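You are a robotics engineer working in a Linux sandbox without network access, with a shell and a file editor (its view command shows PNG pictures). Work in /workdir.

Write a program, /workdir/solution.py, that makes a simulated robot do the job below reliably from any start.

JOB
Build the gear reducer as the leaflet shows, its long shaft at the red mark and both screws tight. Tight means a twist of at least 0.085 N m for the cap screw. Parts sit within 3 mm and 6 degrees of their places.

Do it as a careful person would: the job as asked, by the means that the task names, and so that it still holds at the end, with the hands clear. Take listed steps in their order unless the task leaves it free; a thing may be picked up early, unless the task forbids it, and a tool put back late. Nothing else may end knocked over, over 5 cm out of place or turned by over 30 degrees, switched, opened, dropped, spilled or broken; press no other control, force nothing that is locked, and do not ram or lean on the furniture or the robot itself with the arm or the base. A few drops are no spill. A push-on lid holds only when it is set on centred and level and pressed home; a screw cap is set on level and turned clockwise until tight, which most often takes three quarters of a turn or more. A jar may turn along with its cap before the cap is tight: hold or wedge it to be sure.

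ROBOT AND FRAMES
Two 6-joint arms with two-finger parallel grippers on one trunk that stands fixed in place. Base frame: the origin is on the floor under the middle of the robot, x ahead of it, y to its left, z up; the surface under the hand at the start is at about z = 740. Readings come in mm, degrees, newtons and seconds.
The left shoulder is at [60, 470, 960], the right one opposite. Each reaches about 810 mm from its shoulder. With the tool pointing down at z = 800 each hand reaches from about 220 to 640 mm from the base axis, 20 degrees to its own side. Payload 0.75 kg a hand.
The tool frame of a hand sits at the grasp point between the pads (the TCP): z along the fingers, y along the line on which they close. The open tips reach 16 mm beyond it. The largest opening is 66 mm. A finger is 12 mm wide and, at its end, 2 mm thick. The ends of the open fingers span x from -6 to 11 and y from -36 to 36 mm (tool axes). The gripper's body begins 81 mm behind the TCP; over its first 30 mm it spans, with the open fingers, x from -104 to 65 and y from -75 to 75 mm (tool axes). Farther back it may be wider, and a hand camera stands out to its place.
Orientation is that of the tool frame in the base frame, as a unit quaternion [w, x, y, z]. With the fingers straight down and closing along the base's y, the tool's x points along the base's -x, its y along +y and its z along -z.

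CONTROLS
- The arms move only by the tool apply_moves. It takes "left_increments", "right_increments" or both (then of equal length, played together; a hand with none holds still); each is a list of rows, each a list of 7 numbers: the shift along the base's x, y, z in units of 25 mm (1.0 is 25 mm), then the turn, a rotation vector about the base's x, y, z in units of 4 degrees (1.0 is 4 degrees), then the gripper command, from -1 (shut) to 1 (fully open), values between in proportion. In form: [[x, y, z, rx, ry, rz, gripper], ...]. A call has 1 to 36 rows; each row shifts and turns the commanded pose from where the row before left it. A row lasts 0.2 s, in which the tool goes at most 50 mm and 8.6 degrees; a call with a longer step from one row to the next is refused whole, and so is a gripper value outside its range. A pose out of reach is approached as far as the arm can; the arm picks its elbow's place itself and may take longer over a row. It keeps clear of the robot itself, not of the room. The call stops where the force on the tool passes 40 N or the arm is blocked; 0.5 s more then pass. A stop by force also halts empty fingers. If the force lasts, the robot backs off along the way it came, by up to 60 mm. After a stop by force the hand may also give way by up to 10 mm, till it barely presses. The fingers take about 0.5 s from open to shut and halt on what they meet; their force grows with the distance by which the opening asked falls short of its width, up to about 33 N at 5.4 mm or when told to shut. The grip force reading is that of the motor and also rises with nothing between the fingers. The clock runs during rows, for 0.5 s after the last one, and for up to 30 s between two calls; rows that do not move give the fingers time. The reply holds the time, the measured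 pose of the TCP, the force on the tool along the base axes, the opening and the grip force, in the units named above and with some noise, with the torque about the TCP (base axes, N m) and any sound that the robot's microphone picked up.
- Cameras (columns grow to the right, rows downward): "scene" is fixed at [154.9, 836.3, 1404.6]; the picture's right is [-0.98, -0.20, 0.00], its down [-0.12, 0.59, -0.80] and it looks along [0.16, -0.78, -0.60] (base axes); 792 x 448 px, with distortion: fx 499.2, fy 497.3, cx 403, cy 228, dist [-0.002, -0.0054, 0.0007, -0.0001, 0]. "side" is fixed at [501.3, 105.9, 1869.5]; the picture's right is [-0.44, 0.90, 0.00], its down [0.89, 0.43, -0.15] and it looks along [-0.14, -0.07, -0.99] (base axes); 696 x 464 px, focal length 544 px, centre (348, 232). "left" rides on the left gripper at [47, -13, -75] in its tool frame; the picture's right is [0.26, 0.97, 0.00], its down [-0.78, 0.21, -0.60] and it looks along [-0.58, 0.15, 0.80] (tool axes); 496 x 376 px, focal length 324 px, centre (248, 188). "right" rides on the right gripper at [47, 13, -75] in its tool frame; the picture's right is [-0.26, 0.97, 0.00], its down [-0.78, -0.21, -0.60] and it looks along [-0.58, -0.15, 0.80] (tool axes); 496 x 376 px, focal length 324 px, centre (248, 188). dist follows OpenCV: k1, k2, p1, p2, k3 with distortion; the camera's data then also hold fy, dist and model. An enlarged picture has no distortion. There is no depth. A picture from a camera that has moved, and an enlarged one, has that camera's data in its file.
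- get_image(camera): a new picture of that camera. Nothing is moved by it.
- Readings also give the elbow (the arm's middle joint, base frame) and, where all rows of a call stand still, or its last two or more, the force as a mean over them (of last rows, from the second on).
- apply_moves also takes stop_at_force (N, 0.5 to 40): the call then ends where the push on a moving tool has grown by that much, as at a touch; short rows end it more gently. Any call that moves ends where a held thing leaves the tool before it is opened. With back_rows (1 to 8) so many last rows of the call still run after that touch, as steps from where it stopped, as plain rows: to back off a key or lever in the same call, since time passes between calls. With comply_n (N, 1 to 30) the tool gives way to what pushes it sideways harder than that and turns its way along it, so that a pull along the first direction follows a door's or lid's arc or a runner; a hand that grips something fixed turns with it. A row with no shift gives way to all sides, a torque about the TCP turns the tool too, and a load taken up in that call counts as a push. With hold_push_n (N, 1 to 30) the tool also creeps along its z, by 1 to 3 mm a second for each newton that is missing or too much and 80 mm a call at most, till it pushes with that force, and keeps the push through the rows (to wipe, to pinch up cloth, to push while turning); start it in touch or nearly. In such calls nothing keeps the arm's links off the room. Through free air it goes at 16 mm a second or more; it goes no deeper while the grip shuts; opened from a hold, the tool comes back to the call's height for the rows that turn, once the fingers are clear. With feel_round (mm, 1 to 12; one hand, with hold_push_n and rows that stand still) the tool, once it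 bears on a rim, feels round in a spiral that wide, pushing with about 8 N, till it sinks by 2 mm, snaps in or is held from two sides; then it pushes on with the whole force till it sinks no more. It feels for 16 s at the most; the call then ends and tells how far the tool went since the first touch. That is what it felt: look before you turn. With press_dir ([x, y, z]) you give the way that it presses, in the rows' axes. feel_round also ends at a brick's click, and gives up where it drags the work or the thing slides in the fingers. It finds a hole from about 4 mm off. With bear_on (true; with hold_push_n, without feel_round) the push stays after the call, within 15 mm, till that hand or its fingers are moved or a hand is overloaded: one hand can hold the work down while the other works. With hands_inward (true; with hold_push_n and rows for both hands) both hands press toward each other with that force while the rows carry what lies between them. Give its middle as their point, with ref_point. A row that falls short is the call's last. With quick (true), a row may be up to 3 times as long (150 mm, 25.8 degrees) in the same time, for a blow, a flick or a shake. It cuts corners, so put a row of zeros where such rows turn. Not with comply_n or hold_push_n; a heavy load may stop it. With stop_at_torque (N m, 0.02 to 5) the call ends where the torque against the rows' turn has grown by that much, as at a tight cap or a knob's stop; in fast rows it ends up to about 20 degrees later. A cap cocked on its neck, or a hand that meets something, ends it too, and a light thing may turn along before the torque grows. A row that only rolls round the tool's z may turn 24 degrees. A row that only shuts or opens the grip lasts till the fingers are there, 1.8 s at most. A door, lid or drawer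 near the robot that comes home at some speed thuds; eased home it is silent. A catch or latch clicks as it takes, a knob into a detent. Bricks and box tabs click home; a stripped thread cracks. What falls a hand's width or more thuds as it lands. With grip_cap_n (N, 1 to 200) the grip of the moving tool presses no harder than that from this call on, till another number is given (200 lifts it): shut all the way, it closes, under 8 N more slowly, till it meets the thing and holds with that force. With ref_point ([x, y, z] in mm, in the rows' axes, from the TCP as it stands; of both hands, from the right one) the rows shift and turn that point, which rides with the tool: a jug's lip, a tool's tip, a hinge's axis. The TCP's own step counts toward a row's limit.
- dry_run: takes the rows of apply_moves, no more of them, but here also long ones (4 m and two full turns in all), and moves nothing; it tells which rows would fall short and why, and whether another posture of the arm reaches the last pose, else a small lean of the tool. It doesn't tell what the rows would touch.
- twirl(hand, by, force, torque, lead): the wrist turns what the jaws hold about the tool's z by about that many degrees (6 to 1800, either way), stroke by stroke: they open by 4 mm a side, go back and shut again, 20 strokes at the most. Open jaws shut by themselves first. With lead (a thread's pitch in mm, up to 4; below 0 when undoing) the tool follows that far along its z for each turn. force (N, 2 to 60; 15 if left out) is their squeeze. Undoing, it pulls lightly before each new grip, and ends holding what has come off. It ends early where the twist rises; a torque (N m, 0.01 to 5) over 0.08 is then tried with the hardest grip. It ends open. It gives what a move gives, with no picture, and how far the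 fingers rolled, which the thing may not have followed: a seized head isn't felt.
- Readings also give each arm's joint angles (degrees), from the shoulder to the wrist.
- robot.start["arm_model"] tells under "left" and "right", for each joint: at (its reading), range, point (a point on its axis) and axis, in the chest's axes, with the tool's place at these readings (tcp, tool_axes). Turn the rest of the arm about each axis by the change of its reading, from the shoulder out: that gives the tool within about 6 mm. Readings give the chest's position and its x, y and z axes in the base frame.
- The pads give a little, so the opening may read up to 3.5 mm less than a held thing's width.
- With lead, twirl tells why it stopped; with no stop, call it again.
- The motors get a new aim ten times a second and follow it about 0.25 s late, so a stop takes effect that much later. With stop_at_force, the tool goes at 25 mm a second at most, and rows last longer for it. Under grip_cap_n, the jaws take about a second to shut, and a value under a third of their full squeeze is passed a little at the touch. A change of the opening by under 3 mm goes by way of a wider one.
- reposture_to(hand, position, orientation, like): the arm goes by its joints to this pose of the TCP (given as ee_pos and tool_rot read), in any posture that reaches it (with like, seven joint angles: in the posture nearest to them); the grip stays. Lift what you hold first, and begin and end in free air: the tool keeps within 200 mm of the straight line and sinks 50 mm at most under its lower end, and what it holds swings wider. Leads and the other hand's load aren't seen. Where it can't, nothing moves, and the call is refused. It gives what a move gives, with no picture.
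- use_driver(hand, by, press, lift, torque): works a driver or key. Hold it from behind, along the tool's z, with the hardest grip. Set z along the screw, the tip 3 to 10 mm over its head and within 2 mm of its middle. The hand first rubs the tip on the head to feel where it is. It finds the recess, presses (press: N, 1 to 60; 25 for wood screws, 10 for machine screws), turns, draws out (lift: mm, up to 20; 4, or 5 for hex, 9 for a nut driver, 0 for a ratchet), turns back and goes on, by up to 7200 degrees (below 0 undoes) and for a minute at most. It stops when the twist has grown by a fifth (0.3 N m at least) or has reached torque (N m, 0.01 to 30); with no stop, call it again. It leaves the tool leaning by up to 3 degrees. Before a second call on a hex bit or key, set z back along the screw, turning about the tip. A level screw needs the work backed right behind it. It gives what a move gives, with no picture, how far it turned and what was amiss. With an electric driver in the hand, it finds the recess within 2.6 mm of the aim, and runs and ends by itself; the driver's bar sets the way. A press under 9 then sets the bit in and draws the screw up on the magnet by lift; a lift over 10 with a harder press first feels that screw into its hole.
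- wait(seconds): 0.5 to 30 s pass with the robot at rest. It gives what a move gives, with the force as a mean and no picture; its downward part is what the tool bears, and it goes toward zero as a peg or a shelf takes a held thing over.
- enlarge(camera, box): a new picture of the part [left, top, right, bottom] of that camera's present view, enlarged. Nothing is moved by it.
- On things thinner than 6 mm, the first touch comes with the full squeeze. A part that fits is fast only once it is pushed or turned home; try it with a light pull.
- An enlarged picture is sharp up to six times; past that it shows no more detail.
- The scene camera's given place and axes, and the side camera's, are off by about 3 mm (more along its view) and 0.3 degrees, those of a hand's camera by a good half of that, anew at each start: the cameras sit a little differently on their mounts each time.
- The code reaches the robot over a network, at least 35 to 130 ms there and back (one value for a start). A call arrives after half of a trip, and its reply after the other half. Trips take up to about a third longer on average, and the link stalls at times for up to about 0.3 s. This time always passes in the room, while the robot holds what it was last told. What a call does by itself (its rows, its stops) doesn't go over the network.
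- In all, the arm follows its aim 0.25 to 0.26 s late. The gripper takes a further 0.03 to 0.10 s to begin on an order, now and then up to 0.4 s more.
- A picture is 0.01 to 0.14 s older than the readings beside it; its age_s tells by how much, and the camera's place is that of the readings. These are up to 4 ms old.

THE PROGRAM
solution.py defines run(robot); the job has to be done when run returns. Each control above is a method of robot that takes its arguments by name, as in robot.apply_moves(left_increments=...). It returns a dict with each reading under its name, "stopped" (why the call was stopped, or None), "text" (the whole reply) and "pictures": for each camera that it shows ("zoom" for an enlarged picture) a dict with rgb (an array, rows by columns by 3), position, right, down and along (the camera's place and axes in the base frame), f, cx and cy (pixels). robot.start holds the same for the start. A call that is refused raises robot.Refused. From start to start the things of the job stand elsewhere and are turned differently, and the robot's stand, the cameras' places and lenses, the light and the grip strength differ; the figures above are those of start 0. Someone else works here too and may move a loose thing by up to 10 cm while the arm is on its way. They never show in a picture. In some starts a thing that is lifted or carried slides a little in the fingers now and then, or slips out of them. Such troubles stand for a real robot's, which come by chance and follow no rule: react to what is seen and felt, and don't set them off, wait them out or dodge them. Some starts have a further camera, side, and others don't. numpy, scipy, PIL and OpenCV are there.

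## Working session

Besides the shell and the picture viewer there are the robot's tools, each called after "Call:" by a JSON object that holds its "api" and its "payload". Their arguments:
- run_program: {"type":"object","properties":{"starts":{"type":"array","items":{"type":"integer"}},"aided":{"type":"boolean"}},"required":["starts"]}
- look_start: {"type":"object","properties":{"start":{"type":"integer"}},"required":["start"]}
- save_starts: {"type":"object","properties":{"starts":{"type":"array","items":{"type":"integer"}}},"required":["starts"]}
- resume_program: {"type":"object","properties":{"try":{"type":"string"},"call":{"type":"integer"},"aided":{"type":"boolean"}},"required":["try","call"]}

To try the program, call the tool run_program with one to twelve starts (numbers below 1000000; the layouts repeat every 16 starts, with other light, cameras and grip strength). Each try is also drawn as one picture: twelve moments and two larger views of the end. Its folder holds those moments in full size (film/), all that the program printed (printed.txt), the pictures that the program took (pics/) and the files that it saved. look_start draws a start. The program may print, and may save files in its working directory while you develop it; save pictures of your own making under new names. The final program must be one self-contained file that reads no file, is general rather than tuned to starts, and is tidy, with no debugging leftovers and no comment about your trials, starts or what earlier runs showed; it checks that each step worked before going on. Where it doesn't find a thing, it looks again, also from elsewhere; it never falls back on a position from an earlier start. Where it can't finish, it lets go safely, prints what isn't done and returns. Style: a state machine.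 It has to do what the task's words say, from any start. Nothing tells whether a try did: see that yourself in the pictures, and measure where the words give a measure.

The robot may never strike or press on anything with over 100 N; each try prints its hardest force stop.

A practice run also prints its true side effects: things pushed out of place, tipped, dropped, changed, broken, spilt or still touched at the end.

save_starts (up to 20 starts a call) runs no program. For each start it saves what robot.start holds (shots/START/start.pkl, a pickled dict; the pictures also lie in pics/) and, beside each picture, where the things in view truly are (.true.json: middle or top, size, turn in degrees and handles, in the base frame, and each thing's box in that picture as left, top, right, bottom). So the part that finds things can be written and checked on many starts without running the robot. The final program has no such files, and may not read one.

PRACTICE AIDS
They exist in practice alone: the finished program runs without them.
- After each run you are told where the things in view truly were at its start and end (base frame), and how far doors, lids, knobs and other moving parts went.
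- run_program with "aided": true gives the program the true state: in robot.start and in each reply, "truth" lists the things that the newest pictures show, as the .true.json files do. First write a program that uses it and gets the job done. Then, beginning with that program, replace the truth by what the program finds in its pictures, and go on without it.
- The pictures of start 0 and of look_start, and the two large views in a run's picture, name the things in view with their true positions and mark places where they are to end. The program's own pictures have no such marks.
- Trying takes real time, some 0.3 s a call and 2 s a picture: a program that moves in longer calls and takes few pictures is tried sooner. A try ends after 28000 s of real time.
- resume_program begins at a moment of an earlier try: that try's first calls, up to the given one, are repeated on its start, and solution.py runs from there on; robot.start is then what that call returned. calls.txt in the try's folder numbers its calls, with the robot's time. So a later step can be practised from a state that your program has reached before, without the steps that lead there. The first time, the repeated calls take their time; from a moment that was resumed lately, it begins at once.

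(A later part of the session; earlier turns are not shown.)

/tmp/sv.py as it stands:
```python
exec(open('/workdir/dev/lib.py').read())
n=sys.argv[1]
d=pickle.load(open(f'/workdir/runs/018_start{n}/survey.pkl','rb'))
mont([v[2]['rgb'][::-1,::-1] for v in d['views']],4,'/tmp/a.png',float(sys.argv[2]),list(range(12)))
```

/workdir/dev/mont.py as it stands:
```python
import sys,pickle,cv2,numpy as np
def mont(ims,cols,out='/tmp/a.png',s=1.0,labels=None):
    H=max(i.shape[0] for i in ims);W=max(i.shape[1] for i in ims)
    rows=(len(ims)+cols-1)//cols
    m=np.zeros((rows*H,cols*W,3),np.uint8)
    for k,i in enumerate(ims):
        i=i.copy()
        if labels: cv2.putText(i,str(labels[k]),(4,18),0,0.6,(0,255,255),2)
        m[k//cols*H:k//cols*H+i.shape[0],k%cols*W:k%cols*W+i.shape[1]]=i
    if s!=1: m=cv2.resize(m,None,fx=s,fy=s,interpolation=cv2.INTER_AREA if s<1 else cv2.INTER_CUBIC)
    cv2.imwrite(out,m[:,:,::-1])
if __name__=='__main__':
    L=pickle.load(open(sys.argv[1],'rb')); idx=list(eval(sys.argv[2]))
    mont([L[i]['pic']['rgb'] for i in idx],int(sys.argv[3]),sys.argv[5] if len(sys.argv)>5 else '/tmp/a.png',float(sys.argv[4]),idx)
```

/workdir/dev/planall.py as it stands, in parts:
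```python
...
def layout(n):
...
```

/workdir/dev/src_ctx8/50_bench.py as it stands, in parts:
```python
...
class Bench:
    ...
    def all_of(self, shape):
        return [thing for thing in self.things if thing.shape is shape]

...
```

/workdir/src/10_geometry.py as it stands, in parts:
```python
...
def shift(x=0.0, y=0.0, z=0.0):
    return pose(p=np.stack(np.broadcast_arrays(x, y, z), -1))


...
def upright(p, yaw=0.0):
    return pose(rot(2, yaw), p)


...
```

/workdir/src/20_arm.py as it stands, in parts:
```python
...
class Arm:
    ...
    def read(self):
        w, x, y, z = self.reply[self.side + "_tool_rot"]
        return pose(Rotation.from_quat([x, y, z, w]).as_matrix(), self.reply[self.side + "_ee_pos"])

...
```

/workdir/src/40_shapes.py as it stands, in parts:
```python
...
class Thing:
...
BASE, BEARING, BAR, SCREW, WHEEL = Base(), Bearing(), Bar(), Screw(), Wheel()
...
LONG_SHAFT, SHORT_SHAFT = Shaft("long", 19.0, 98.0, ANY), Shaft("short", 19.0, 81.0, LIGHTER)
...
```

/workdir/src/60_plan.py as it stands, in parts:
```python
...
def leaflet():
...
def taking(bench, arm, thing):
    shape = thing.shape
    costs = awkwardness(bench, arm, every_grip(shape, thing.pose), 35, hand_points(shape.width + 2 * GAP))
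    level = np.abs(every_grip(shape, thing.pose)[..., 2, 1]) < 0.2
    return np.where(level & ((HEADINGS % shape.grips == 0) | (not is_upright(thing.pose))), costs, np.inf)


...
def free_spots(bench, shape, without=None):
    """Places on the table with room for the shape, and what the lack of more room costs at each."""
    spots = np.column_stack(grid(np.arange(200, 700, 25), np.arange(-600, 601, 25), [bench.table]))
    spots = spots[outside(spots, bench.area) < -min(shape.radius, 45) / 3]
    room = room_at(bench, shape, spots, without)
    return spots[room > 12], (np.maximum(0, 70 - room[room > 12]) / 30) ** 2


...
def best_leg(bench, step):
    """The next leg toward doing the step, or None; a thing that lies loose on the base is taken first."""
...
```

```bash
cd /workdir; cat src/60*.py src/70*.py
```

```text
# ---------------------------------------------------------------- the leaflet's steps, and how to hold things for them

class Step:
    """A shape's place on the base, and the catches at which it may hang on its way down.

    A catch is a level, the method of Fitting that gets past it, and the size of that method's steps."""

    def __init__(self, shape, along, level, catches, play=2.5, pushes=3, slop=2.8, yaw=0.0):
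        self.shape, self.along, self.place = shape, along, upright([along, 0, level], yaw)
        self.catches = [(height - level, cure, size) for height, cure, size in catches]
        self.entry = self.catches[0][0]
        self.hold = min(height for height, cure, _ in self.catches if cure != "mesh")  # past this, it is safe to let go
        self.play = play      # it is let go at most this far above its place,
        self.pushes = pushes  # or after so many pushes that get it no farther,
        self.slop = slop      # and must then be seen at most this far above or below

    def __str__(self):
        return "seating a %s, %+.0f mm along the base" % (self.shape.name, self.along)

    def mouths(self, assembly, height):
        """What it has to go into or over at that height above its place."""
        return [assembly.mouth(along, self.place[2, 3] + height) for along in (Base.seats if self.shape is BAR else [self.along])]

    def mates(self, assembly):
        """The seated things that it has to fit."""
        return [thing for _, thing in self.mouths(assembly, self.entry) + [(None, assembly.partner(self))] if thing]

    def pose(self, reducer):
        """The pose in which it is to be seated; a gear's bore has to match its shaft."""
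        return reducer.pose @ self.place @ spin(yaw_of(self.mates(reducer.shape)[0].pose) if self.shape.bore else 0.0)

    def offset(self, reducer, height):
        """How far the mouths at that height lie off its place."""
        middle = np.mean([point for point, _ in self.mouths(reducer.shape, height)], 0)
        return reducer.pose[:2, :2] @ (middle[:2] - self.place[:2, 3])


class Tightening:
    def __init__(self, along):
        self.shape, self.along = SCREW, along
        self.turned = 0.0  # degrees so far
        self.stops = 0     # strokes that have ended at the twist of a tight screw

    def __str__(self):
        return "tightening the screw %+.0f mm along the base" % self.along


def leaflet():
    first, middle, last = Base.seats
    housings = list(zip((BLUE_HOUSING, GREEN_HOUSING, BLUE_HOUSING), Base.seats))
    foot, lower, upper, posts, top = 24.0, 43.0, 65.0, Base.height, Base.height + BAR.height
    long, short, flats = (foot + LONG_SHAFT.height, "seek", 2), (foot + SHORT_SHAFT.height, "seek", 2), (foot + 64.5, "swing", 8)
    teeth, lip = Gear.disc + 0.5, (long[0] - BAR.height, "seek", 2)
    return ([Step(shape, x, Base.plate, [(18.8, "corner", 8)], play=2.2, slop=1.7, yaw=90) for shape, x in housings]
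            + [Step(BEARING, x, 28.4, [(Base.plate + shape.height, "seek", 0.8)], play=3, pushes=1, slop=2.2) for shape, x in housings]
            + [Step(shape, x, foot, [(40, "seek", 1.5)], slop=5)
               for shape, x in zip((LONG_SHAFT, SHORT_SHAFT, STEPPED_SHAFT), Base.seats)]
            + [Step(SMALL_GEAR, first, lower, [long, short, flats]),
               Step(LARGE_GEAR, middle, lower, [short, flats, (lower + teeth, "mesh", 2)]),
               Step(SMALL_GEAR, middle, upper, [short, flats]),
               Step(LARGE_GEAR, last, upper, [short, flats, (upper + teeth, "mesh", 2)]),
               Step(BAR, 0, posts, [long, lip, short], slop=3.5)]
            + [Step(SCREW, x, SCREW_SEAT + THREAD, [(top, "seek", 1.2), (posts, "seek", 1.5)], play=3.5, pushes=1, slop=5)
               for x in Base.posts]
            + [Tightening(x) for x in Base.posts]
            + [Step(WHEEL, first, 108, [(long[0] - 2, "swing", 35)], pushes=4)])


SCREW_SEAT = Base.height + BAR.height - SCREW.shank  # the level of a tight screw's tip
THREAD = 6.5  # how far a screw stands out when it rests on the start of its thread
PITCHES, HEADINGS = np.arange(-35, 61, 5.0), np.arange(0, 360, 10.0)
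GAP, RELEASE_GAP = 7.0, 4.0  # between each open finger and the thing
HOVER = 18.0  # how far over the first catch a held thing is lined up
HAND_OVER = 3.0  # what setting a thing down and taking it again adds to the strain of a plan


def hand_on(shape, T, heading, pitch):
    """The tool on a thing at T; the heading counts from the thing's own turn."""
    return T @ hand_pose(np.array([0, 0, shape.pinch]), heading, pitch)


def overhang(thing):
    """How far a thing rises above the point at which it is gripped."""
    return surroundings(thing, 0)[:, 2].max() - carry(thing.pose, [[0, 0, thing.shape.pinch]])[0, 2]


def every_grip(shape, T):
    """The tool poses on a thing at T, by pitch (rows) and heading."""
    pitch, heading = np.meshgrid(PITCHES, HEADINGS, indexing="ij")
    return hand_on(shape, T, heading, pitch)


def strain(arm, tools, rise):
    """How awkward it is for the arm to be at the tool poses, and up to rise above them; infinite out of reach."""
    ease = np.minimum(arm.ease(tools), arm.ease(shift(z=rise) @ tools))
    turned = tools @ pose(DOWN)
    askew = wrap(yaw_of(turned) - arm.bearing(tools[..., :3, 3]))
    return np.where(ease > 0, (tilt_of(turned) / 25) ** 2 + (askew / 80) ** 2 + np.maximum(0, 2 - ease / 10) ** 2, np.inf)


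def awkwardness(bench, arm, tools, rise, points, without=None):
    """The strain, and more where the points of the hand have little room or something has gone wrong before."""
    costs = strain(arm, tools, rise)
    for mishap in bench.mishaps:
        apart = to_twist((inv(mishap) @ tools).reshape(-1, 4, 4)) / [20, 20, 30, 25, 25, 25]
        costs += 3 * np.exp(-(apart ** 2).sum(1)).reshape(costs.shape)
    usable = np.isfinite(costs)
    room = bench.clearance(tools[usable], points, 9, without)
    costs[usable] += np.where(room < 0.7, np.inf, (3 - room / 3) ** 2 / 2)
    return costs


def taking(bench, arm, thing):
    shape = thing.shape
    costs = awkwardness(bench, arm, every_grip(shape, thing.pose), 35, hand_points(shape.width + 2 * GAP))
    level = np.abs(every_grip(shape, thing.pose)[..., 2, 1]) < 0.2
    return np.where(level & ((HEADINGS % shape.grips == 0) | (not is_upright(thing.pose))), costs, np.inf)


def putting(bench, arm, step, tools):
    """The awkwardness of tool poses at a step's place; their last axis goes once round it."""
    costs = awkwardness(bench, arm, tools, step.entry + HOVER, hand_points(step.shape.width + 2 * RELEASE_GAP, False))
    swing = int(max(size for _, _, size in step.catches) // 8)
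    return costs + sum(2.0 * np.isinf(np.roll(costs, k, -1)) for k in range(-swing, swing + 1))


def setting_down(bench, arm, shape, tools, without=None):
    return awkwardness(bench, arm, tools, 35, hand_points(shape.width + 2 * GAP), without)


def pair(shape, take, put):
    """The best way to take and to put at one pitch: its cost, the pitch's row and the two headings' columns."""
    total = np.where((HEADINGS[:, None] - HEADINGS) % shape.fits == 0, take[:, :, None] + put[:, None, :], np.inf)
    return (total.min(), *np.unravel_index(total.argmin(), total.shape))


def outside(spots, points):
    """How far, seen from above, the spots lie outside the hull of the points."""
    outline = ConvexHull(points[:, :2]).equations
    return (spots[..., :2] @ outline[:, :2].T + outline[:, 2]).max(-1)


def room_at(bench, shape, spots, without=None):
    return np.min([outside(spots, carry(T, solid.corners)) for T, solid in bench.bodies(without)], 0) - min(shape.radius, 45)


def free_spots(bench, shape, without=None):
    """Places on the table with room for the shape, and what the lack of more room costs at each."""
    spots = np.column_stack(grid(np.arange(200, 700, 25), np.arange(-600, 601, 25), [bench.table]))
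    spots = spots[outside(spots, bench.area) < -min(shape.radius, 45) / 3]
    room = room_at(bench, shape, spots, without)
    return spots[room > 12], (np.maximum(0, 70 - room[room > 12]) / 30) ** 2


def likely_spots(spots, costs, count):
    """The cheapest spots that lie some way from each other."""
    chosen = []
    for k in np.argsort(costs)[:np.isfinite(costs).sum()]:
        if len(chosen) < count and all(norm(spots[k] - other) > 60 for other in chosen):
            chosen.append(spots[k])
    return chosen


class Leg:
    """An arm takes a thing with a grip, to its place or, where there is a spot, to that spot on the table."""

    def __init__(self, cost, arm, thing, row, column, spot=None):
        self.cost, self.arm, self.thing, self.spot = cost, arm, thing, spot
        self.pitch, self.heading = PITCHES[row], HEADINGS[column]

    def tool(self):
        return hand_on(self.thing.shape, self.thing.pose, self.heading, self.pitch)


def legs_by_a_spot(bench, shape, thing, first, take, second, put):
    """Legs that bring the thing to where it can be taken again, by the second arm, and put in its place."""
    spots, costs = free_spots(bench, shape, thing)
    for arm, other_end in ((first, take), (second, put)):
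        tools = hand_pose(spots[:, None] + [0, 0, shape.pinch], arm.bearing(spots)[:, None], PITCHES)
        costs = costs + (strain(arm, tools, 35) + other_end.min(1)).min(1)
    for spot in likely_spots(spots, costs, 3):
        down, up = (setting_down(bench, arm, shape, every_grip(shape, pose(p=spot)), thing) for arm in (first, second))
        for k in np.flatnonzero(HEADINGS < shape.fits):
            cost, row, column, _ = pair(shape, take, np.roll(down, -k, 1))
            cost += pair(shape, np.roll(up, -k, 1), put)[0] + HAND_OVER * (2 if shape is SCREW else 1)
            yield Leg(cost, first, thing, row, column, upright(spot, HEADINGS[k]))


def best_leg(bench, step):
    """The next leg toward doing the step, or None; a thing that lies loose on the base is taken first."""
    shape, footprint = step.shape, surroundings(bench.reducer, 0)
    things = [thing for thing in bench.all_of(shape) if outside(middle_of(thing), footprint) < 0] or bench.all_of(shape)
    puts = {arm: putting(bench, arm, step, every_grip(shape, step.pose(bench.reducer))) for arm in bench.arms}
    takes = {(arm, thing): taking(bench, arm, thing) for arm in bench.arms for thing in things}
    legs = []
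    for (arm, thing), take in takes.items():
        cost, row, column, _ = pair(shape, take, puts[arm])
        legs.append(Leg(cost, arm, thing, row, column))
    first, thing = min(takes, key=lambda key: takes[key].min())
    second = min(puts, key=lambda arm: puts[arm].min())
    if shape is not BAR and takes[first, thing].min() + puts[second].min() + HAND_OVER < min(leg.cost for leg in legs):
        legs += legs_by_a_spot(bench, shape, thing, first, takes[first, thing], second, puts[second])
    return min((leg for leg in legs if np.isfinite(leg.cost)), key=lambda leg: leg.cost, default=None)


def aim_at_place(bench, arm, step):
    """The turn about the vertical with which the arm had best seat its load, or None if it can't."""
    costs = putting(bench, arm, step, step.pose(bench.reducer) @ spin(HEADINGS) @ inv(arm.in_hand))
    costs[HEADINGS % step.shape.fits > 0] = np.inf
    return HEADINGS[costs.argmin()] if np.isfinite(costs.min()) else None


def aim_at_table(bench, arm, spot=None):
    """The pose in which the arm had best set its load down, on the spot if it can; or None."""
    shape = arm.load
    spots, costs = free_spots(bench, shape)
    costs = costs + strain(arm, upright(spots[:, None], HEADINGS[::3]) @ inv(arm.in_hand), 35).min(1)
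    choices = [upright(point, HEADINGS) for point in likely_spots(spots, costs, 4)]
    if spot is not None:
        choices.insert(0, spot @ spin(HEADINGS[HEADINGS % shape.fits == 0]))
    for poses in choices:
        costs = awkwardness(bench, arm, poses @ inv(arm.in_hand), 35, hand_points(shape.width + 2 * RELEASE_GAP, False))
        if np.isfinite(costs.min()):
            return poses[costs.argmin()]
    return None


def vantage(bench, arm, tool, point, mates=()):
    """A pose near the tool's, with the load above all of the reducer, from which the mates and much round the point show."""
    reducer = bench.reducer
    ahead = np.r_[unit(yaw_of(tool @ pose(DOWN))), 0]
    lowest = carry(tool, bench.moving_points(arm))[:, 2].min()
    back, side, up = grid((0, 40, 80, 130, 190), (-100, -45, 0, 45, 100), max(bench.table + 135 - lowest, 0) + np.array([0, 30]))
    tools = pose(p=np.outer(-back, ahead) + np.outer(side, np.cross([0, 0, 1], ahead)) + np.outer(up, [0, 0, 1])) @ tool
    points = carry(reducer.pose, own_edges(reducer.shape, carry(inv(reducer.pose), [(tools[0] @ arm.lens())[:3, 3]])[0])[:, :3])
    weights = np.where(norm(points[:, :2] - point[:2], axis=1) < 80, 1.0, 0.4)
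    tops = [carry(reducer.pose @ thing.pose, [[0, 0, thing.shape.height - down] for down in (0, 15)]) for thing in mates]
    scores = 20 * np.minimum(arm.ease(tools) - 2, 0) - np.hypot(back, side) / 3 - up / 3
    scores += 5 * (bench.clearance(tools, bench.moving_points(arm), 12) - 12)
    for k, option in enumerate(tools):
        view = bench.view_from(arm, option)
        load = Thing(arm.load, option @ arm.in_hand).bodies() if arm.load else []
        seen, *shown = (view.inside(view.pixels(some)) & unhidden(some, view.T[:3, 3], view.screens + load, margin)
                        for some, margin in [(points, 1)] + [(top, 7) for top in tops])
        scores[k] += min(weights[seen].sum(), 140) + 25 * np.sum(shown)
    return tools[scores.argmax()]


Strokes = namedtuple("Strokes", "arm pitch first last")  # each goes from the first heading to the last


def stroke_plan(bench, head):
    """The strokes with which a screw's head is best turned; None if no arm reaches it."""
    options = []
    for arm in bench.arms:
        for pitch in np.arange(0, 56, 5.0):
            headings = arm.bearing(head) + np.arange(-140, 141, 5.0)
            tools = hand_pose(head, headings, pitch)
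            ease = np.minimum(arm.ease(tools), arm.ease(shift(z=12) @ tools))
            ease[ease > 0] *= bench.clearance(tools[ease > 0], hand_points(SCREW.width + 2 * RELEASE_GAP, False), 5) > 2
            for margin in (0, 4, 8):
                ends = np.flatnonzero(np.diff(np.r_[0, ease > margin, 0])).reshape(-1, 2)
                options += [(headings[b - 1] - headings[a] - 1.5 * pitch + 10 * margin,
                             Strokes(arm, pitch, headings[b - 1], headings[a])) for a, b in ends if b - a > 4]
    return max(options, key=lambda option: option[0])[1] if options else None


# ---------------------------------------------------------------- fitting a held thing into its place

DIPS = 12  # at one catch


class Fitting:
    """Takes what the arm holds down to its place, the pose P, past the catches of the step.

    Each of the ways past a catch (seek, corner, swing, mesh) tells whether it worked."""

    def __init__(self, bench, arm, step, P):
        self.bench, self.arm, self.step, self.P = bench, arm, step, P
        self.offset = np.zeros(2)  # of the mouth that it goes for
        self.trim = np.zeros(2)    # what seeking has added to that
        self.landed = np.zeros(2)  # where, counted from the mouth, the last dip came down

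    def miss(self):
        """How far the held thing is from its place."""
        return self.arm.held().pose[:3, 3] - self.P[:3, 3]

    def where(self): return np.r_[turn_of(self.arm.held().pose @ inv(self.P)), self.miss() - [*self.offset, 0]]  #dev
    def height(self):
        return self.miss()[2]

    def is_past(self, level):
        return self.height() < level - np.clip(0.3 * level, 2.1, 3.5)

    def goes_past(self, level):
        """Whether the thing has passed the catch; where that is in doubt, it is pushed a little farther."""
        if self.height() < level - 1 and not self.is_past(level):
            self.move(max(level - 8, -3), 2)
            say("     more", self.where(), self.arm.force())  #dev
        return self.is_past(level)

    def tool_at(self, height):
        return shift(*(self.offset + self.trim), height) @ self.P @ inv(self.arm.in_hand)

    def follow(self, tools, speed, turn):
        if self.arm.follow(self.arm.joints(tools), speed, turn, free=False):
            raise Jam("the %s was stopped on its way in" % self.step.shape.name)

    def move(self, height, speed):
        self.follow(self.arm.straight(self.tool_at(height)), speed, 7)

    def dip(self, level, attempt=0):
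        """Comes down on the catch from just above; tells whether the thing went past."""
        if self.height() > self.step.entry + HOVER / 2:
            self.arm.line(self.tool_at(level + 5), 7)
            self.arm.settle(self.tool_at(level + 2.5), 0.8)
        elif attempt or self.height() > level + 6:
            if attempt:
                self.move(level + 4.5, 4)
            if attempt % 3 == 2:
                sight_load(self.bench, self.arm)
            self.move(level + 3, 6)
        before = self.miss()
        was = self.where()  #dev
        self.move(level - 4.5 - min(attempt, 1), 2)
        self.landed = (0.65 * before + 0.35 * self.miss())[:2] - self.offset
        say("   dip", attempt, level, self.trim, was, self.where(), self.arm.force())  #dev
        return self.goes_past(level)

    def seek(self, level, capture):
        """Dips at one spot after another, each time where the mouth most likely is."""
        spots = capture * np.column_stack(grid(np.linspace(-3, 3, 25), np.linspace(-3, 3, 25)))
        chance, drifts = np.exp(-0.5 * (norm(spots, axis=1) / capture) ** 2), []
        for attempt in range(DIPS):
            if self.dip(level, attempt):
                return True
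            drifts.append(self.landed - self.trim)
            chance *= 1 - 0.8 * np.exp(-(norm(spots - self.landed, axis=1) / capture) ** 2)
            self.trim = np.clip(spots[chance.argmax()] - np.sum(drifts[-4:], 0) / (len(drifts[-4:]) + 0.5), -7, 7)
        return False

    def way_by_corner(self, corner, level, tilt):
        """Tool poses: the flange's corner tilted down over the pocket, in it, against its walls, and level again."""
        outward = self.P[:3, :2] @ np.sign(corner)
        turn = tilt * np.cross([0, 0, 1], outward) / norm(outward)
        tip = carry(self.P, [[*corner, 0]])[0]
        return np.array([pose(p=reach * outward + [0, 0, height]) @ about(tip, from_twist(np.r_[share * turn, 0, 0, 0]))
                         for reach, height, share in ((-3.5, level + 4, 1), (-3.5, 0.5, 1), (4, 0, 1), (4, -2.5, 0))]) @ self.tool_at(0)

    def corner(self, level, tilt):
        """Lets two walls of a pocket guide the flange into it."""
        arm, shape = self.arm, self.step.shape

        def cost(corner):
            return awkwardness(self.bench, arm, self.way_by_corner(corner, level, tilt)[1:3], 10, hand_points(shape.width, False)).sum()

        for corner in sorted(shape.corners, key=cost):
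            above, *rest = self.way_by_corner(corner, level, tilt)
            arm.line(above, 7, turn=3)
            arm.settle(above, 1.5)
            for tool in rest:
                self.follow(arm.straight(tool), 2.5, 2)
                say("   corner", np.sign(corner), to_twist(inv(tool @ arm.in_hand) @ arm.held().pose), arm.force())  #dev
            sight_load(self.bench, arm)
            say("   cornered", self.where())  #dev
            if self.is_past(level) and tilt_of(arm.held().pose) < 2.5:
                self.move(-1, 3)
                return True
            self.move(level + 10, 4)
        return False

    def room_to_turn(self, level):
        """How far the hand can swing round the thing, clockwise (negative) and the other way."""
        ends = []
        for turns in np.outer([-1, 1], np.arange(0, 76, 5.0)):
            tools = about(self.P[:3, 3], spin(turns)) @ self.tool_at(level)
            room = self.bench.clearance(tools, hand_points(self.step.shape.width, False), 10)
            fine = (self.arm.ease(tools) > 0) & (room > min(3, room[0] - 0.5))
            ends.append(turns[max(np.argmin(np.r_[fine, False]) - 1, 0)])
        return ends

    def swing(self, level, angle):
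        """Turns the thing to and fro while it bears lightly on the flats, farther each time, till it drops over them."""
        if self.dip(level):
            return True
        for attempt, wanted in enumerate(angle * np.array([1, -2, 4, -8, 8, -8, 8])):
            turn = np.clip(wanted, *self.room_to_turn(level))
            axis = self.P[:3, 3] + [*(self.offset + self.trim), 0]
            self.follow(about(axis, spin(np.linspace(0, turn, 9)[1:])) @ self.tool_at(level - 3.5), 10, 4)
            self.P = self.P @ spin(turn)
            say("   swung", turn, self.where(), self.arm.force())  #dev
            if self.goes_past(level):
                return True
            if attempt:
                self.trim = 1.5 * unit(137.0 * attempt) * (attempt > 1)
                if self.dip(level, attempt):
                    return True
        return False

    def mesh(self, level, angle):
        """Turns the gear, with its shaft, till its teeth stand over the gaps of its partner's."""
        reducer, shape = self.bench.reducer, self.step.shape
        partner = reducer.shape.partner(self.step)
        gap = shape.period / 2 - yaw_of(partner.pose) * shape.period / partner.shape.period
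        gap += np.degrees(((inv(reducer.pose) @ self.arm.held().pose)[1, 3] - partner.pose[1, 3]) / shape.radius)
        meshing = self.P @ spin(wrap(gap - yaw_of(inv(reducer.pose) @ self.P), shape.period))
        self.offset, self.trim = self.miss()[:2], 1.5 * reducer.pose[:2, 0]
        for attempt, turn in enumerate(angle * np.array([0, 1, -1, 2, -2, 0.5, -0.5, 1.5, -1.5, 0])):
            if self.height() < level + 2:
                self.move(level + 3, 4)
            self.P = meshing @ spin(turn)
            if self.dip(level, attempt):
                self.trim = np.zeros(2)
                return True
        return False

    def push_home(self):
        stalls = 0
        while self.height() > self.step.play and stalls < self.step.pushes:
            before = self.height()
            self.move(max(before - 9, -2) - 1.5 * stalls, 4)
            say("   down", self.where(), self.arm.force())  #dev
            if self.height() > max(before - 1.5, self.step.play):
                stalls += 1
                sight_load(self.bench, self.arm)

    def run(self):
        for level, cure, size in self.step.catches:
            self.offset = self.step.offset(self.bench.reducer, level)
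            if not self.is_past(level) and not getattr(self, cure)(level, size):
                return
        self.push_home()
```

```bash
cd /workdir; cat src/80*.py
```

```text
# ---------------------------------------------------------------- the job, as a state machine

SETBACKS_PER_STEP = 14
JAMS_PER_GRIP = 4
TIGHT = 0.095  # N m; a little more than the job asks
STROKE_OPENING = 19.0


def spread_out(arm, tools, count):
    """Some of the tool poses that differ much in the arm's posture, in the order of a short tour."""
    postures = arm.joints(tools) * [2, 2, 2, 1, 1, 0.6]
    apart = norm(postures[:, None] - postures, axis=2)
    chosen = [tools[:, 2, 3].argmax()]
    while len(chosen) < min(count, len(tools)):
        chosen.append(apart[:, chosen].min(1).argmax())
    tour = [chosen.pop(0)]
    while chosen:
        tour.append(chosen.pop(apart[tour[-1], chosen].argmin()))
    return tools[tour]


class Job:
    """Each state is a method that does one thing, checks it and returns the next state. A setback leads to recover."""

    def __init__(self, robot):
        self.robot, self.bench = robot, Bench(robot)
        self.reducer = self.bench.reducer
        self.steps = leaflet()  # those that are still to be done
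        self.undone = []        # those that were passed over
        self.arm = self.bench.arms[0]
        self.leg = self.turn = self.placed = self.strokes = None
        self.trouble = self.lost_at = None
        self.calibrated = False
        self.setbacks = self.jams = 0

    def run(self):
        state = self.find_base
        while state:
            say("--", state.__name__, self.arm.side[0], self.steps and self.step.shape.name, "t", self.robot.t, "call", self.robot.calls)  #dev
            try:
                state = state()
            except (Setback, self.robot.Refused) as trouble:
                self.trouble = trouble
                self.setbacks += 1
                say("!!!!", repr(trouble))  #dev
                state = self.recover if self.setbacks <= SETBACKS_PER_STEP else self.give_up

    @property
    def step(self):
        return self.steps[0]

    def missing(self):
        """The shapes that are still needed and whose place isn't known."""
        needed = Counter(step.shape for step in self.steps if isinstance(step, Step))
        needed.subtract([thing.shape for thing in self.bench.things] + [self.arm.load])
        if not len(self.bench.area):
            stands = [shape for shape in (RACK, TOOL_BLOCK) if not self.bench.all_of(shape)]
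            return [shape for shape in +needed if shape.paint != "odd"] + stands
        return list(+needed)

    def goal(self):
        """The pose in which the load is to be seated."""
        return self.step.pose(self.reducer) @ spin(self.turn)

    def step_done(self):
        self.steps.pop(0)
        self.setbacks = self.jams = 0
        return self.plan

    # ---- getting to know the bench

    def find_base(self):
        bench = self.bench

        def missing():
            return [] if self.reducer in bench.things else [BASE]

        for arm in bench.arms:
            if arm not in bench.fingers:
                bench.measure_fingers(arm, self.robot.start["pictures"][arm.side])
            if missing():
                notice(bench, arm, missing)
        search(bench, missing, np.array([450.0, 0.0]))
        if missing():
            raise Setback("the base is nowhere to be seen")
        return self.calibrate

    def calibrate(self):
        """Looks at the base from several sides with each arm, to learn where the hands truly are."""
        bench, sightings, left_over = self.bench, [], np.inf
        for number, arm in enumerate(bench.arms):
            bench.make_way_for(arm)
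            tools = bench.viewpoints(arm, self.reducer.pose[:3, 3] + [0, 0, 30], (250, 320, 400), (-10, 5, 20, 35),
                                     (-40, -20, 0, 20, 40), (-15, 0, 15), 40)
            seen = 0
            for tool in spread_out(arm, tools[tools[:, 2, 3] > bench.table + 170], 6):
                bench.travel(arm, tool)
                view = bench.look(arm, surroundings(self.reducer, 10 if seen > 1 else 45))
                match = fit(view, BASE, self.reducer.pose @ spin(np.arange(-6, 7, 3)), LOOSELY, 20 if seen > 1 else 60)
                for _ in range(2):
                    match = fit(view, BASE, match.pose, LOOSELY)
                if match.quality > 0.55:
                    sightings.append((number, arm.joints(view.tool), inv(view.T) @ match.pose, match.weights([0.12] * 3 + [0.6] * 3)))
                    left_over, seen = bench.calibrate(sightings), seen + 1
                say("  calib", match.quality, match.count, left_over, show("calib", view, (BASE, match.pose, ())))  #dev
            if seen < 4 or left_over > 1.2:
                for other in bench.arms:
                    other.errors[:6] = other.errors[12:] = 0
                bench.things, bench.table = [], TABLE
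                raise Setback("the pictures of the base don't agree")
        say("  errors", *[arm.errors for arm in bench.arms], bench.table, self.reducer.pose[:3, 3], yaw_of(self.reducer.pose))  #dev
        self.calibrated = True
        return self.take_stock

    def take_stock(self):
        bench = self.bench
        search(bench, self.missing, self.lost_at)
        self.lost_at = None
        if not len(bench.area) and (not self.missing() or self.setbacks):
            bench.area = np.vstack([thing.pose[:2, 3] for thing in bench.things] + [surroundings(self.reducer, 0)[:, :2]])
        say("  stock", [shape.name for shape in self.missing()])  #dev
        if not len(bench.area) or self.step.shape in self.missing() and not bench.all_of(self.step.shape):
            raise Setback("not found: " + ", ".join(shape.name for shape in self.missing()))
        return self.plan

    # ---- fetching a part

    def plan(self):
        if not self.steps:
            return self.finish
        if isinstance(self.step, Tightening):
            return self.reach_screw
        if self.lost_at is not None or not len(self.bench.area) or not self.bench.all_of(self.step.shape):
            return self.take_stock
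        self.leg = best_leg(self.bench, self.step)
        if not self.leg:
            raise Lost(self.step.shape, self.bench.all_of(self.step.shape)[0].pose[:3, 3], "can't be reached")
        say("===== leg", self.step.shape.name, self.leg.arm.side, self.leg.cost, "pitch", self.leg.pitch, self.leg.heading, self.leg.thing.pose[:3, 3], self.leg.spot is not None and self.leg.spot[:2, 3])  #dev
        self.arm, self.jams = self.leg.arm, 0
        return self.approach

    def approach(self):
        """Goes over the thing and looks whether it is still there."""
        bench, arm, leg, thing = self.bench, self.arm, self.leg, self.leg.thing
        shape, before = thing.shape, thing.pose
        bench.make_way_for(arm)
        arm.grip = min(shape.width + 2 * GAP, MAX_OPENING)
        bench.travel(arm, shift(z=overhang(thing) + 25) @ leg.tool())
        inspect(bench, arm, thing)
        change = to_twist(inv(before) @ thing.pose)
        if is_upright(before):
            leg.heading -= change[2] - wrap(change[2], shape.grips)
            change[2] = wrap(change[2], shape.grips)
        if norm(change) > 8:
            self.setbacks += 1
            return self.plan
        return self.grasp

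    def grasp(self):
        bench, arm, thing, tool = self.bench, self.arm, self.leg.thing, self.leg.tool()
        shape = thing.shape
        above = shift(z=overhang(thing) + 8) @ tool
        if norm(above[:3, 3] - arm.tool()[:3, 3]) > 40:
            bench.travel(arm, shift(z=17) @ above)
        arm.settle(above, 2.5)
        arm.line(tool, 10)
        arm.settle(tool, 1.2)
        miss = to_twist(inv(tool) @ arm.tool())  #dev
        arm.set_grip(0)
        say("  grasp", miss, arm.opening())  #dev
        bench.things.remove(thing)
        if not shape.width - 4.5 < arm.opening() < shape.width + 2:
            bench.mishaps.append(tool)
            arm.set_grip(shape.width + 2 * GAP)
            arm.lift(overhang(thing) + 10, 6)
            raise Lost(shape, thing.pose[:3, 3], "wasn't caught")
        arm.load, arm.in_hand = shape, inv(arm.tool()) @ thing.pose
        arm.in_hand[1, 3] -= carry(arm.in_hand, [[0, 0, shape.pinch]])[0, 1]
        off = inv(self.step.pose(self.reducer)) @ thing.pose
        if shape.on_shaft and norm(off[:2, 3]) < 5 and tilt_of(off) < 6 and off[2, 3] < self.step.entry + 3 and self.setbacks < 5:
            self.turn, self.leg.spot = yaw_of(off), None
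            return self.insert
        return self.lift_out

    def lift_out(self):
        """Lifts the load clear of what it stands in or beside."""
        arm, foot = self.arm, self.arm.held().pose[:3, 3]
        clear, place = self.bench.support(foot + [0, 0, 200]), self.step.pose(self.reducer)[:3, 3]
        if norm((foot - place)[:2]) < 15:
            clear = max(clear, place[2] + self.step.entry)
        if arm.lift(12, 4) or arm.lift(max(clear - foot[2], 18), 10):
            raise Setback("the %s doesn't come up" % arm.load.name)
        return self.present if self.leg.spot is None else self.set_down

    def set_down(self):
        """Stands the load on a free part of the table, to take it again with another grip or hand."""
        bench, arm, shape = self.bench, self.arm, self.arm.load
        for _ in range(4):
            P = aim_at_table(bench, arm, self.leg.spot)
            if P is None:
                raise Setback("there is no room for the " + shape.name)
            bench.travel(arm, shift(z=60) @ P @ inv(arm.in_hand))
            sight_load(bench, arm)
            notice(bench, arm, self.missing)
            if room_at(bench, shape, P[:3, 3]) > 10 and np.isfinite(strain(arm, P @ inv(arm.in_hand), 0)):
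                break
            self.leg.spot = None
        arm.line(shift(z=7) @ P @ inv(arm.in_hand), 10)
        sight_load(bench, arm)
        tool = P @ inv(arm.in_hand)
        arm.settle(shift(z=3) @ tool, 0.8)
        arm.line(shift(z=0.3) @ tool, 1.5)
        thing = self.let_go()
        say("  stood", to_twist(inv(P) @ thing.pose))  #dev
        thing.pose = upright([*thing.pose[:2, 3], bench.table], yaw_of(thing.pose))
        bench.things.append(thing)
        inspect(bench, arm, thing)
        return self.plan

    def let_go(self):
        """Opens the fingers and draws them off upward; gives the thing as it was held last."""
        arm, thing = self.arm, self.arm.held()
        arm.load = None
        arm.set_grip(thing.shape.width + 2 * RELEASE_GAP)
        arm.lift(8, 4)
        arm.grip = min(thing.shape.width + 2 * GAP, MAX_OPENING)
        arm.lift(overhang(thing) + 17, 10)
        return thing

    # ---- seating it

    def hover(self):
        step = self.step
        return shift(*step.offset(self.reducer, step.entry), step.entry + HOVER) @ self.goal() @ inv(self.arm.in_hand)

    def entrance(self):
        return self.goal()[:3, 3] + [0, 0, self.step.entry]

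    def present(self):
        """Brings the load high over the reducer, and looks whether that still stands where it did."""
        bench, arm = self.bench, self.arm
        self.turn = aim_at_place(bench, arm, self.step)
        if self.turn is None:
            return self.set_aside
        mates = self.step.mates(self.reducer.shape)
        bench.travel(arm, vantage(bench, arm, self.hover(), self.entrance(), mates))
        sight_load(bench, arm)
        looker = arm if sight_base(bench, arm, self.entrance(), wide=True) else find_reducer(bench, arm)
        for mate in mates:
            sight_part(bench, looker, mate)
        return self.line_up

    def line_up(self):
        bench, arm = self.bench, self.arm
        self.turn = aim_at_place(bench, arm, self.step)
        if self.turn is None:
            return self.set_aside
        bench.make_way_for(arm)
        bench.travel(arm, self.hover())
        sight_load(bench, arm)
        sight_base(bench, arm, self.entrance())
        return self.insert

    def insert(self):
        bench, arm = self.bench, self.arm
        fitting = Fitting(bench, arm, self.step, self.goal())
        fitting.run()
        sight_load(bench, arm)
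        say("  inserted", fitting.where())  #dev
        if not fitting.is_past(self.step.hold + 0.5):
            raise Jam("the %s hangs %.0f mm above its place" % (arm.load.name, fitting.height()))
        return self.release

    def release(self):
        self.placed = self.let_go()
        return self.check

    def check(self):
        """Looks whether the thing sits in its place; if it doesn't, it counts as a loose thing again."""
        bench, thing, mates = self.bench, self.placed, self.step.mates(self.reducer.shape)
        if thing.shape.bore:  # the shaft has turned along with the gear
            mates[0].pose = upright(mates[0].pose[:3, 3], yaw_of(inv(self.reducer.pose) @ thing.pose))
        if check_seated(bench, self.arm, self.step, thing):
            self.reducer.shape.things.append(Thing(thing.shape, inv(self.reducer.pose) @ thing.pose))
            return self.step_done()
        bench.things.append(thing)
        for mate in mates:
            sight_part(bench, self.arm, mate)
        raise Setback("the %s doesn't sit in its place" % thing.shape.name)

    def set_aside(self):
        """Gives up the present grip."""
        self.setbacks += 1
        self.leg.spot = None
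        return self.set_down

    # ---- the screws

    def screw(self):
        return next(thing for thing in self.reducer.shape.things
                    if thing.shape is SCREW and abs(thing.pose[0, 3] - self.step.along) < 30)

    def on_head(self, height, heading):
        """The tool on the screw's head, or that far above."""
        head = carry(self.reducer.pose @ self.screw().pose, [[0, 0, SCREW.pinch]])[0]
        return hand_pose(head + np.multiply.outer(height, [0, 0, 1]), heading, self.strokes.pitch)

    def reach_screw(self):
        bench, screw = self.bench, self.screw()
        screw.pose[:2, 3] = self.step.along, 0
        head = carry(self.reducer.pose @ screw.pose, [[0, 0, SCREW.pinch]])[0]
        self.strokes = stroke_plan(bench, head)
        if not self.strokes:
            raise Setback("no hand reaches the screw")
        self.arm, first = self.strokes.arm, self.strokes.first
        say("===== strokes", self.arm.side, self.strokes.pitch, first, self.strokes.last)  #dev
        bench.make_way_for(self.arm)
        self.arm.grip = STROKE_OPENING
        bench.travel(self.arm, vantage(bench, self.arm, self.on_head(0, first), head))
        if not sight_base(bench, self.arm, head, wide=True):
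            find_reducer(bench, self.arm)
        bench.make_way_for(self.arm)
        self.arm.grip = STROKE_OPENING
        bench.travel(self.arm, self.on_head(15, first))
        sight_part(bench, self.arm, screw)
        self.arm.line(self.on_head(3, first), 7)
        return self.stroke

    def stroke(self):
        """Turns the screw by its head as far as the wrist goes, or till the twist has grown to that of a tight screw."""
        arm, screw, step, strokes = self.arm, self.screw(), self.step, self.strokes
        sight_part(self.bench, arm, screw)
        arm.settle(self.on_head(0.5, strokes.first), 1.2)
        arm.set_grip(0)
        if arm.opening() < SCREW.width - 3:
            raise Setback("the screw's head wasn't caught")
        headings, standing_out = np.linspace(strokes.first, strokes.last, 14), max(screw.pose[2, 3] - SCREW_SEAT, 0)
        tools = self.on_head(-np.minimum((strokes.first - headings) / 360, standing_out), headings)
        stopped = arm.follow(arm.joints(tools[1:]), 45, 15, free=False, quick=True, stop_at_torque=TIGHT)
        reached = headings.mean() + wrap(yaw_of(arm.tool() @ pose(DOWN)) - headings.mean())
        step.turned += strokes.first - reached
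        step.stops += bool(stopped and "torque" in stopped and (standing_out < 3.5 or step.turned > 360 * THREAD))
        say("  stroke", step.turned, strokes.first - reached, arm.opening(), arm.force(), arm.reply[arm.side + "_moment"], stopped)  #dev
        arm.set_grip(STROKE_OPENING)
        if step.stops >= 2 or step.turned > 360 * (THREAD + 4):
            return self.leave_screw
        arm.follow(arm.joints(self.on_head(1.5, np.linspace(reached, strokes.first, 14)[1:])), 45, 15, quick=True)
        return self.stroke

    def leave_screw(self):
        self.arm.lift(25, 8)
        self.screw().pose[:2, 3] = self.step.along, 0
        if not self.step.stops:
            self.undone.append(self.step)
        return self.step_done()

    # ---- trouble, and the end

    def recover(self):
        """Gets the hand clear, and goes on with the load if there is one."""
        arm, trouble = self.arm, self.trouble
        if isinstance(trouble, Lost):
            self.lost_at = trouble.point
        if not self.calibrated:
            return self.find_base
        if not isinstance(trouble, Lost):
            self.bench.mishaps.append(arm.tool())
        if not arm.load:
            if arm.grip < 1:
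                arm.set_grip(arm.opening() + 2 * GAP)
            arm.lift(40, 6)
            return self.plan
        if not isinstance(trouble, Jam):
            arm.lift(30, 6)
            return self.present if self.leg.spot is None and self.setbacks % 3 else self.set_aside
        arm.lift(6, 3, free=False)
        arm.lift(max(self.hover()[2, 3] - arm.tool()[2, 3], 10), 7)
        self.jams += 1
        return self.present if self.jams < JAMS_PER_GRIP else self.set_aside

    def give_up(self):
        print("Giving up:", self.trouble)
        try:
            if self.arm.load:
                self.leg.spot = None
                self.arm.lift(100, 7)
                self.set_down()
        except (Setback, self.robot.Refused) as trouble:
            print("While letting go:", trouble)
        return self.finish

    def finish(self):
        for arm in self.bench.arms:
            try:
                if not arm.load:
                    arm.set_grip(max(arm.grip, arm.opening() + 2 * GAP))
                self.bench.park(arm)
            except (Setback, self.robot.Refused) as trouble:
                print("While drawing back:", trouble)
        if self.undone or self.steps:
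            return print("Not done:", (self.undone + self.steps)[0], "and", len(self.undone + self.steps) - 1, "more")  #dev
            print("Not done:", "; ".join(map(str, self.undone + self.steps)))
        else:
            print("The reducer is built and both screws are tight.")


def run(robot):
    robot = Counted(robot)  #dev
    return dev_run(Job(robot))  #dev
    Job(robot).run()
```

```bash
cd /workdir; cat dev/lib.py | head -50; cat dev/sv.py; cat > /tmp/n.py <<'E'
exec(open('/workdir/dev/planall.py').read().split("if __name__")[0])
np.set_printoptions(suppress=True, precision=1, linewidth=250)
import collections
for n in (0,3,7,12):
  for shape,k in ((SHORT_SHAFT,7),(LONG_SHAFT,6),(SCREW,14)):
    out=f'L{n} {shape.name}: '
    rng=np.random.default_rng(n)
    for trial in range(4):
        b=layout(n);steps=leaflet()
        for st in steps[:k]:
            if b.all_of(st.shape): b.things.remove(b.all_of(st.shape)[0])
            b.reducer.shape.things.append(Thing(st.shape,st.place))
        for t in b.all_of(shape): b.things.remove(t)
        spots,c=free_spots(b,shape);sp=spots[c<0.5];p=sp[rng.integers(len(sp))]
        T=upright(p,rng.uniform(0,360))@shape.lies@shift(z=-shape.height/2);th=Thing(shape,T);b.things.append(th)
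        takes=[taking(b,a,th) for a in b.arms]
        leg=best_leg(b,steps[k]);out+=f"| {p[:2]} n={[int(np.isfinite(t).sum()) for t in takes]} "+('None ' if not leg else f'{leg.arm.side[0]} {leg.cost:.0f} p{leg.pitch} h{leg.heading} {leg.spot is not None} ')
    print(out,flush=True)
E
OMP_NUM_THREADS=1 python3 /tmp/n.py
```

```text
import sys,pickle,glob,json,time; sys.path.insert(0,'/workdir/dev')
for f in sorted(glob.glob('/workdir/src/*.py')): exec(compile(open(f).read(),f,'exec'))
from mont import mont
np.set_printoptions(suppress=True,precision=2,linewidth=170)
def overlay(v,model,T,others=(),s=1.0,im=None,gamma=.8):
    if im is None: im=cv2.resize((255*(v.rgb/255)**gamma).astype(np.uint8),None,fx=s,fy=s,interpolation=cv2.INTER_CUBIC)
    E=visible_edges(v,model,T,list(others))
    if len(E)==0: return im
    L=inv(v.T)@T;scale=v.focal/carry(L,E[:,:3])[:,2].mean();noise=np.hypot(.45,.1*scale)
    f,n,c=v.search(L,E,max(2,.4*model.grain*scale));U=v.project(carry(L,E[:,:3]));good=(abs(((f-U)*n).sum(1))<2*noise)&(c>5)
    for u,g in zip((U+.5)*s-.5,good): cv2.circle(im,tuple(np.round(u*8).astype(int)),9,(0,255,255) if g else (255,0,255),-1,cv2.LINE_AA,3)
    return im
def run_pics(folder):
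    out=[]
    for f in sorted(glob.glob(f'/workdir/runs/{folder}/pics/*.png')):
        d=json.load(open(f[:-4]+'.json'));d['rgb']=cv2.imread(f)[:,:,::-1].copy();d['file']=f;out.append(d)
    return out
def shapefit(V,Ts,make,p,fixed=(),reaches=(3,2,2),tilt=10,dz=10):
    keys=[k for k in p if k not in fixed];x=np.r_[[p[k] for k in keys],np.zeros(6*len(V))];p0=x[:len(keys)].copy();T00=list(Ts)
    for reach in reaches:
        M=[]
        for v,T in zip(V,Ts):
            eye=inv(T)[:3,3];E,bodies=make(p,eye);m,n,c=v.search(T,E,reach);W=v.T@T
            M.append((m,n,unhidden(E[:,:3],eye,bodies,-.45)&unhidden(carry(W,E[:,:3]),v.T[:3,3],v.screens,1)&(c>8)&v.inside(m),eye))
        def f(x):
            q={**p,**dict(zip(keys,x))};o=[(x[:len(keys)]-p0)*.3]
            for i,(v,T,(m,n,ok,eye)) in enumerate(zip(V,T00,M)):
                y=x[len(keys)+6*i:][:6];E=make(q,eye)[0]
                o+=[((v.project(carry(T@from_twist(y),E[ok,:3]))-m[ok])*n[ok]).sum(1),y/[tilt,tilt,10,10,10,dz]]
            return np.concatenate(o)
        from scipy.sparse import lil_matrix
        N=[M[i][2].sum()+6 for i in range(len(V))];S=lil_matrix((len(keys)+sum(N),len(x)));S[:,:len(keys)]=1;r0=len(keys)
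        for i,n in enumerate(N): S[r0:r0+n,len(keys)+6*i:len(keys)+6*i+6]=1;r0+=n
        from scipy.optimize._numdiff import approx_derivative,group_columns
        g=group_columns(S)
        r=least_squares(f,x,lambda x:approx_derivative(f,x,method='2-point',sparsity=(S,g)).toarray(),loss='cauchy',f_scale=reach/5,max_nfev=6);x=r.x
        p={**p,**dict(zip(keys,x))};Ts=[T@from_twist(x[len(keys)+6*i:][:6]) for i,T in enumerate(T00)]
    print({k:round(float(x),2) for k,x in p.items()},'med',np.median(abs(r.fun)).round(2))
    return p,Ts
def scatter(X,Y,C,title,w=320,h=240,big=None):
    im=np.full((h,w,3),255,np.uint8);x0,x1,y0,y1=min(X),max(X)+1e-6,min(Y),max(Y)+1e-6
    px=lambda x,y:(int(30+(x-x0)/(x1-x0)*(w-40)),int(h-20-(y-y0)/(y1-y0)*(h-45)))
    st=[s for s in(.05,.1,.2,.5,1,2,5,10,20,50,100) if (y1-y0)/s<9][0]
    for y in np.arange(np.ceil(y0/st),y1/st)*st: cv2.line(im,px(x0,y),px(x1,y),(215,215,215));cv2.putText(im,'%g'%round(y,2),(0,px(x0,y)[1]+4),0,.33,(0,0,0))
    for k,(x,y,c) in enumerate(zip(X,Y,C)): cv2.circle(im,px(x,y),4 if big is not None and big[k] else 2,{1:(220,0,0),-1:(0,0,220),0:(130,130,130)}[int(c)],1 if big is not None and big[k] else -1)
    cv2.putText(im,f'{title} x {x0:.2f}..{x1:.2f}',(30,14),0,.45,(0,0,0));return im
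exec(open('/workdir/dev/lib.py').read())
class FakeRobot:
    def __init__(s,n): s.start=pickle.load(open(f'/workdir/shots/{n%16}/start.pkl','rb'))
def load_survey(n,calibrated=True):
    d=pickle.load(open(f'/workdir/runs/018_start{n}/survey.pkl','rb'));b=Bench(FakeRobot(n));V=[]
    for a,e,m in zip(b.arms,d['errors'],d['mounts']): a.errors,a.mount=(e if calibrated else e*np.r_[[0]*6,[1]*6,[0]*6]),m
    for side,q,pic,truth,opening in d['views']:
        a=b.arms[side=='right'];tool=a.at(q);v=View(pic,tool@a.lens(),finger_bodies(tool,opening));v.tool,v.joints,v.arm=tool,q,a;V.append(v)
    b.table=d['table'] if calibrated else 740.
    return b,V,d
SURVEYS=(64,65,66,67,68,69,71,73,75)
L0 short shaft: | [ 400. -175.] n=[0, 0] None | [325. 325.] n=[0, 0] None | [250. 275.] n=[1, 0] l 11 p60.0 h0.0 False | [250. 250.] n=[0, 0] None 
L0 long shaft: | [ 400. -175.] n=[0, 0] None | [325. 325.] n=[0, 0] None | [250. 275.] n=[1, 0] l 11 p60.0 h0.0 False | [250. 250.] n=[0, 0] None 
L0 screw: | [ 425. -300.] n=[0, 0] None | [ 375. -350.] n=[0, 0] None | [ 275. -200.] n=[0, 0] None | [250. 250.] n=[0, 0] None 
L3 short shaft: | [375. 325.] n=[3, 0] l 12 p50.0 h0.0 False | [325. 150.] n=[1, 1] l 14 p60.0 h0.0 False | [375. 375.] n=[3, 0] l 11 p50.0 h0.0 False | [350. 375.] n=[0, 0] None 
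L3 long shaft: | [375. 325.] n=[3, 0] l 12 p50.0 h0.0 False | [325. 150.] n=[1, 0] l 12 p60.0 h0.0 False | [375. 375.] n=[3, 0] l 11 p50.0 h0.0 False | [350. 375.] n=[0, 0] None 
L3 screw: | [ 425. -325.] n=[0, 0] None | [325. 100.] n=[0, 0] None | [425. 400.] n=[0, 0] None | [375. 375.] n=[0, 0] None 
L7 short shaft: | [550. 100.] n=[0, 0] None | [425. 325.] n=[0, 0] None | [550.  75.] n=[3, 0] l 16 p55.0 h0.0 False | [275. 100.] n=[2, 3] l 15 p60.0 h0.0 False 
L7 long shaft: | [550. 100.] n=[0, 0] None | [425. 325.] n=[0, 0] None | [550.  75.] n=[3, 0] l 19 p50.0 h0.0 True | [275. 100.] n=[2, 3] r 15 p55.0 h0.0 False 
L7 screw: | [525. 100.] n=[0, 0] None | [ 375. -450.] n=[0, 0] None | [400.  25.] n=[0, 0] None | [ 300. -425.] n=[0, 0] None 
L12 short shaft: | [325. 175.] n=[0, 0] None | [300. 150.] n=[3, 0] l 14 p60.0 h0.0 False | [275. 275.] n=[0, 0] None | [275. 250.] n=[1, 0] l 18 p60.0 h0.0 False 
L12 long shaft: | [325. 175.] n=[0, 0] None | [300. 150.] n=[3, 0] l 13 p55.0 h0.0 False | [275. 275.] n=[0, 0] None | [275. 250.] n=[0, 0] None 
L12 screw: | [325. 225.] n=[0, 0] None | [ 300. -350.] n=[0, 0] None | [275. 275.] n=[0, 0] None | [275. 225.] n=[0, 0] None 
```

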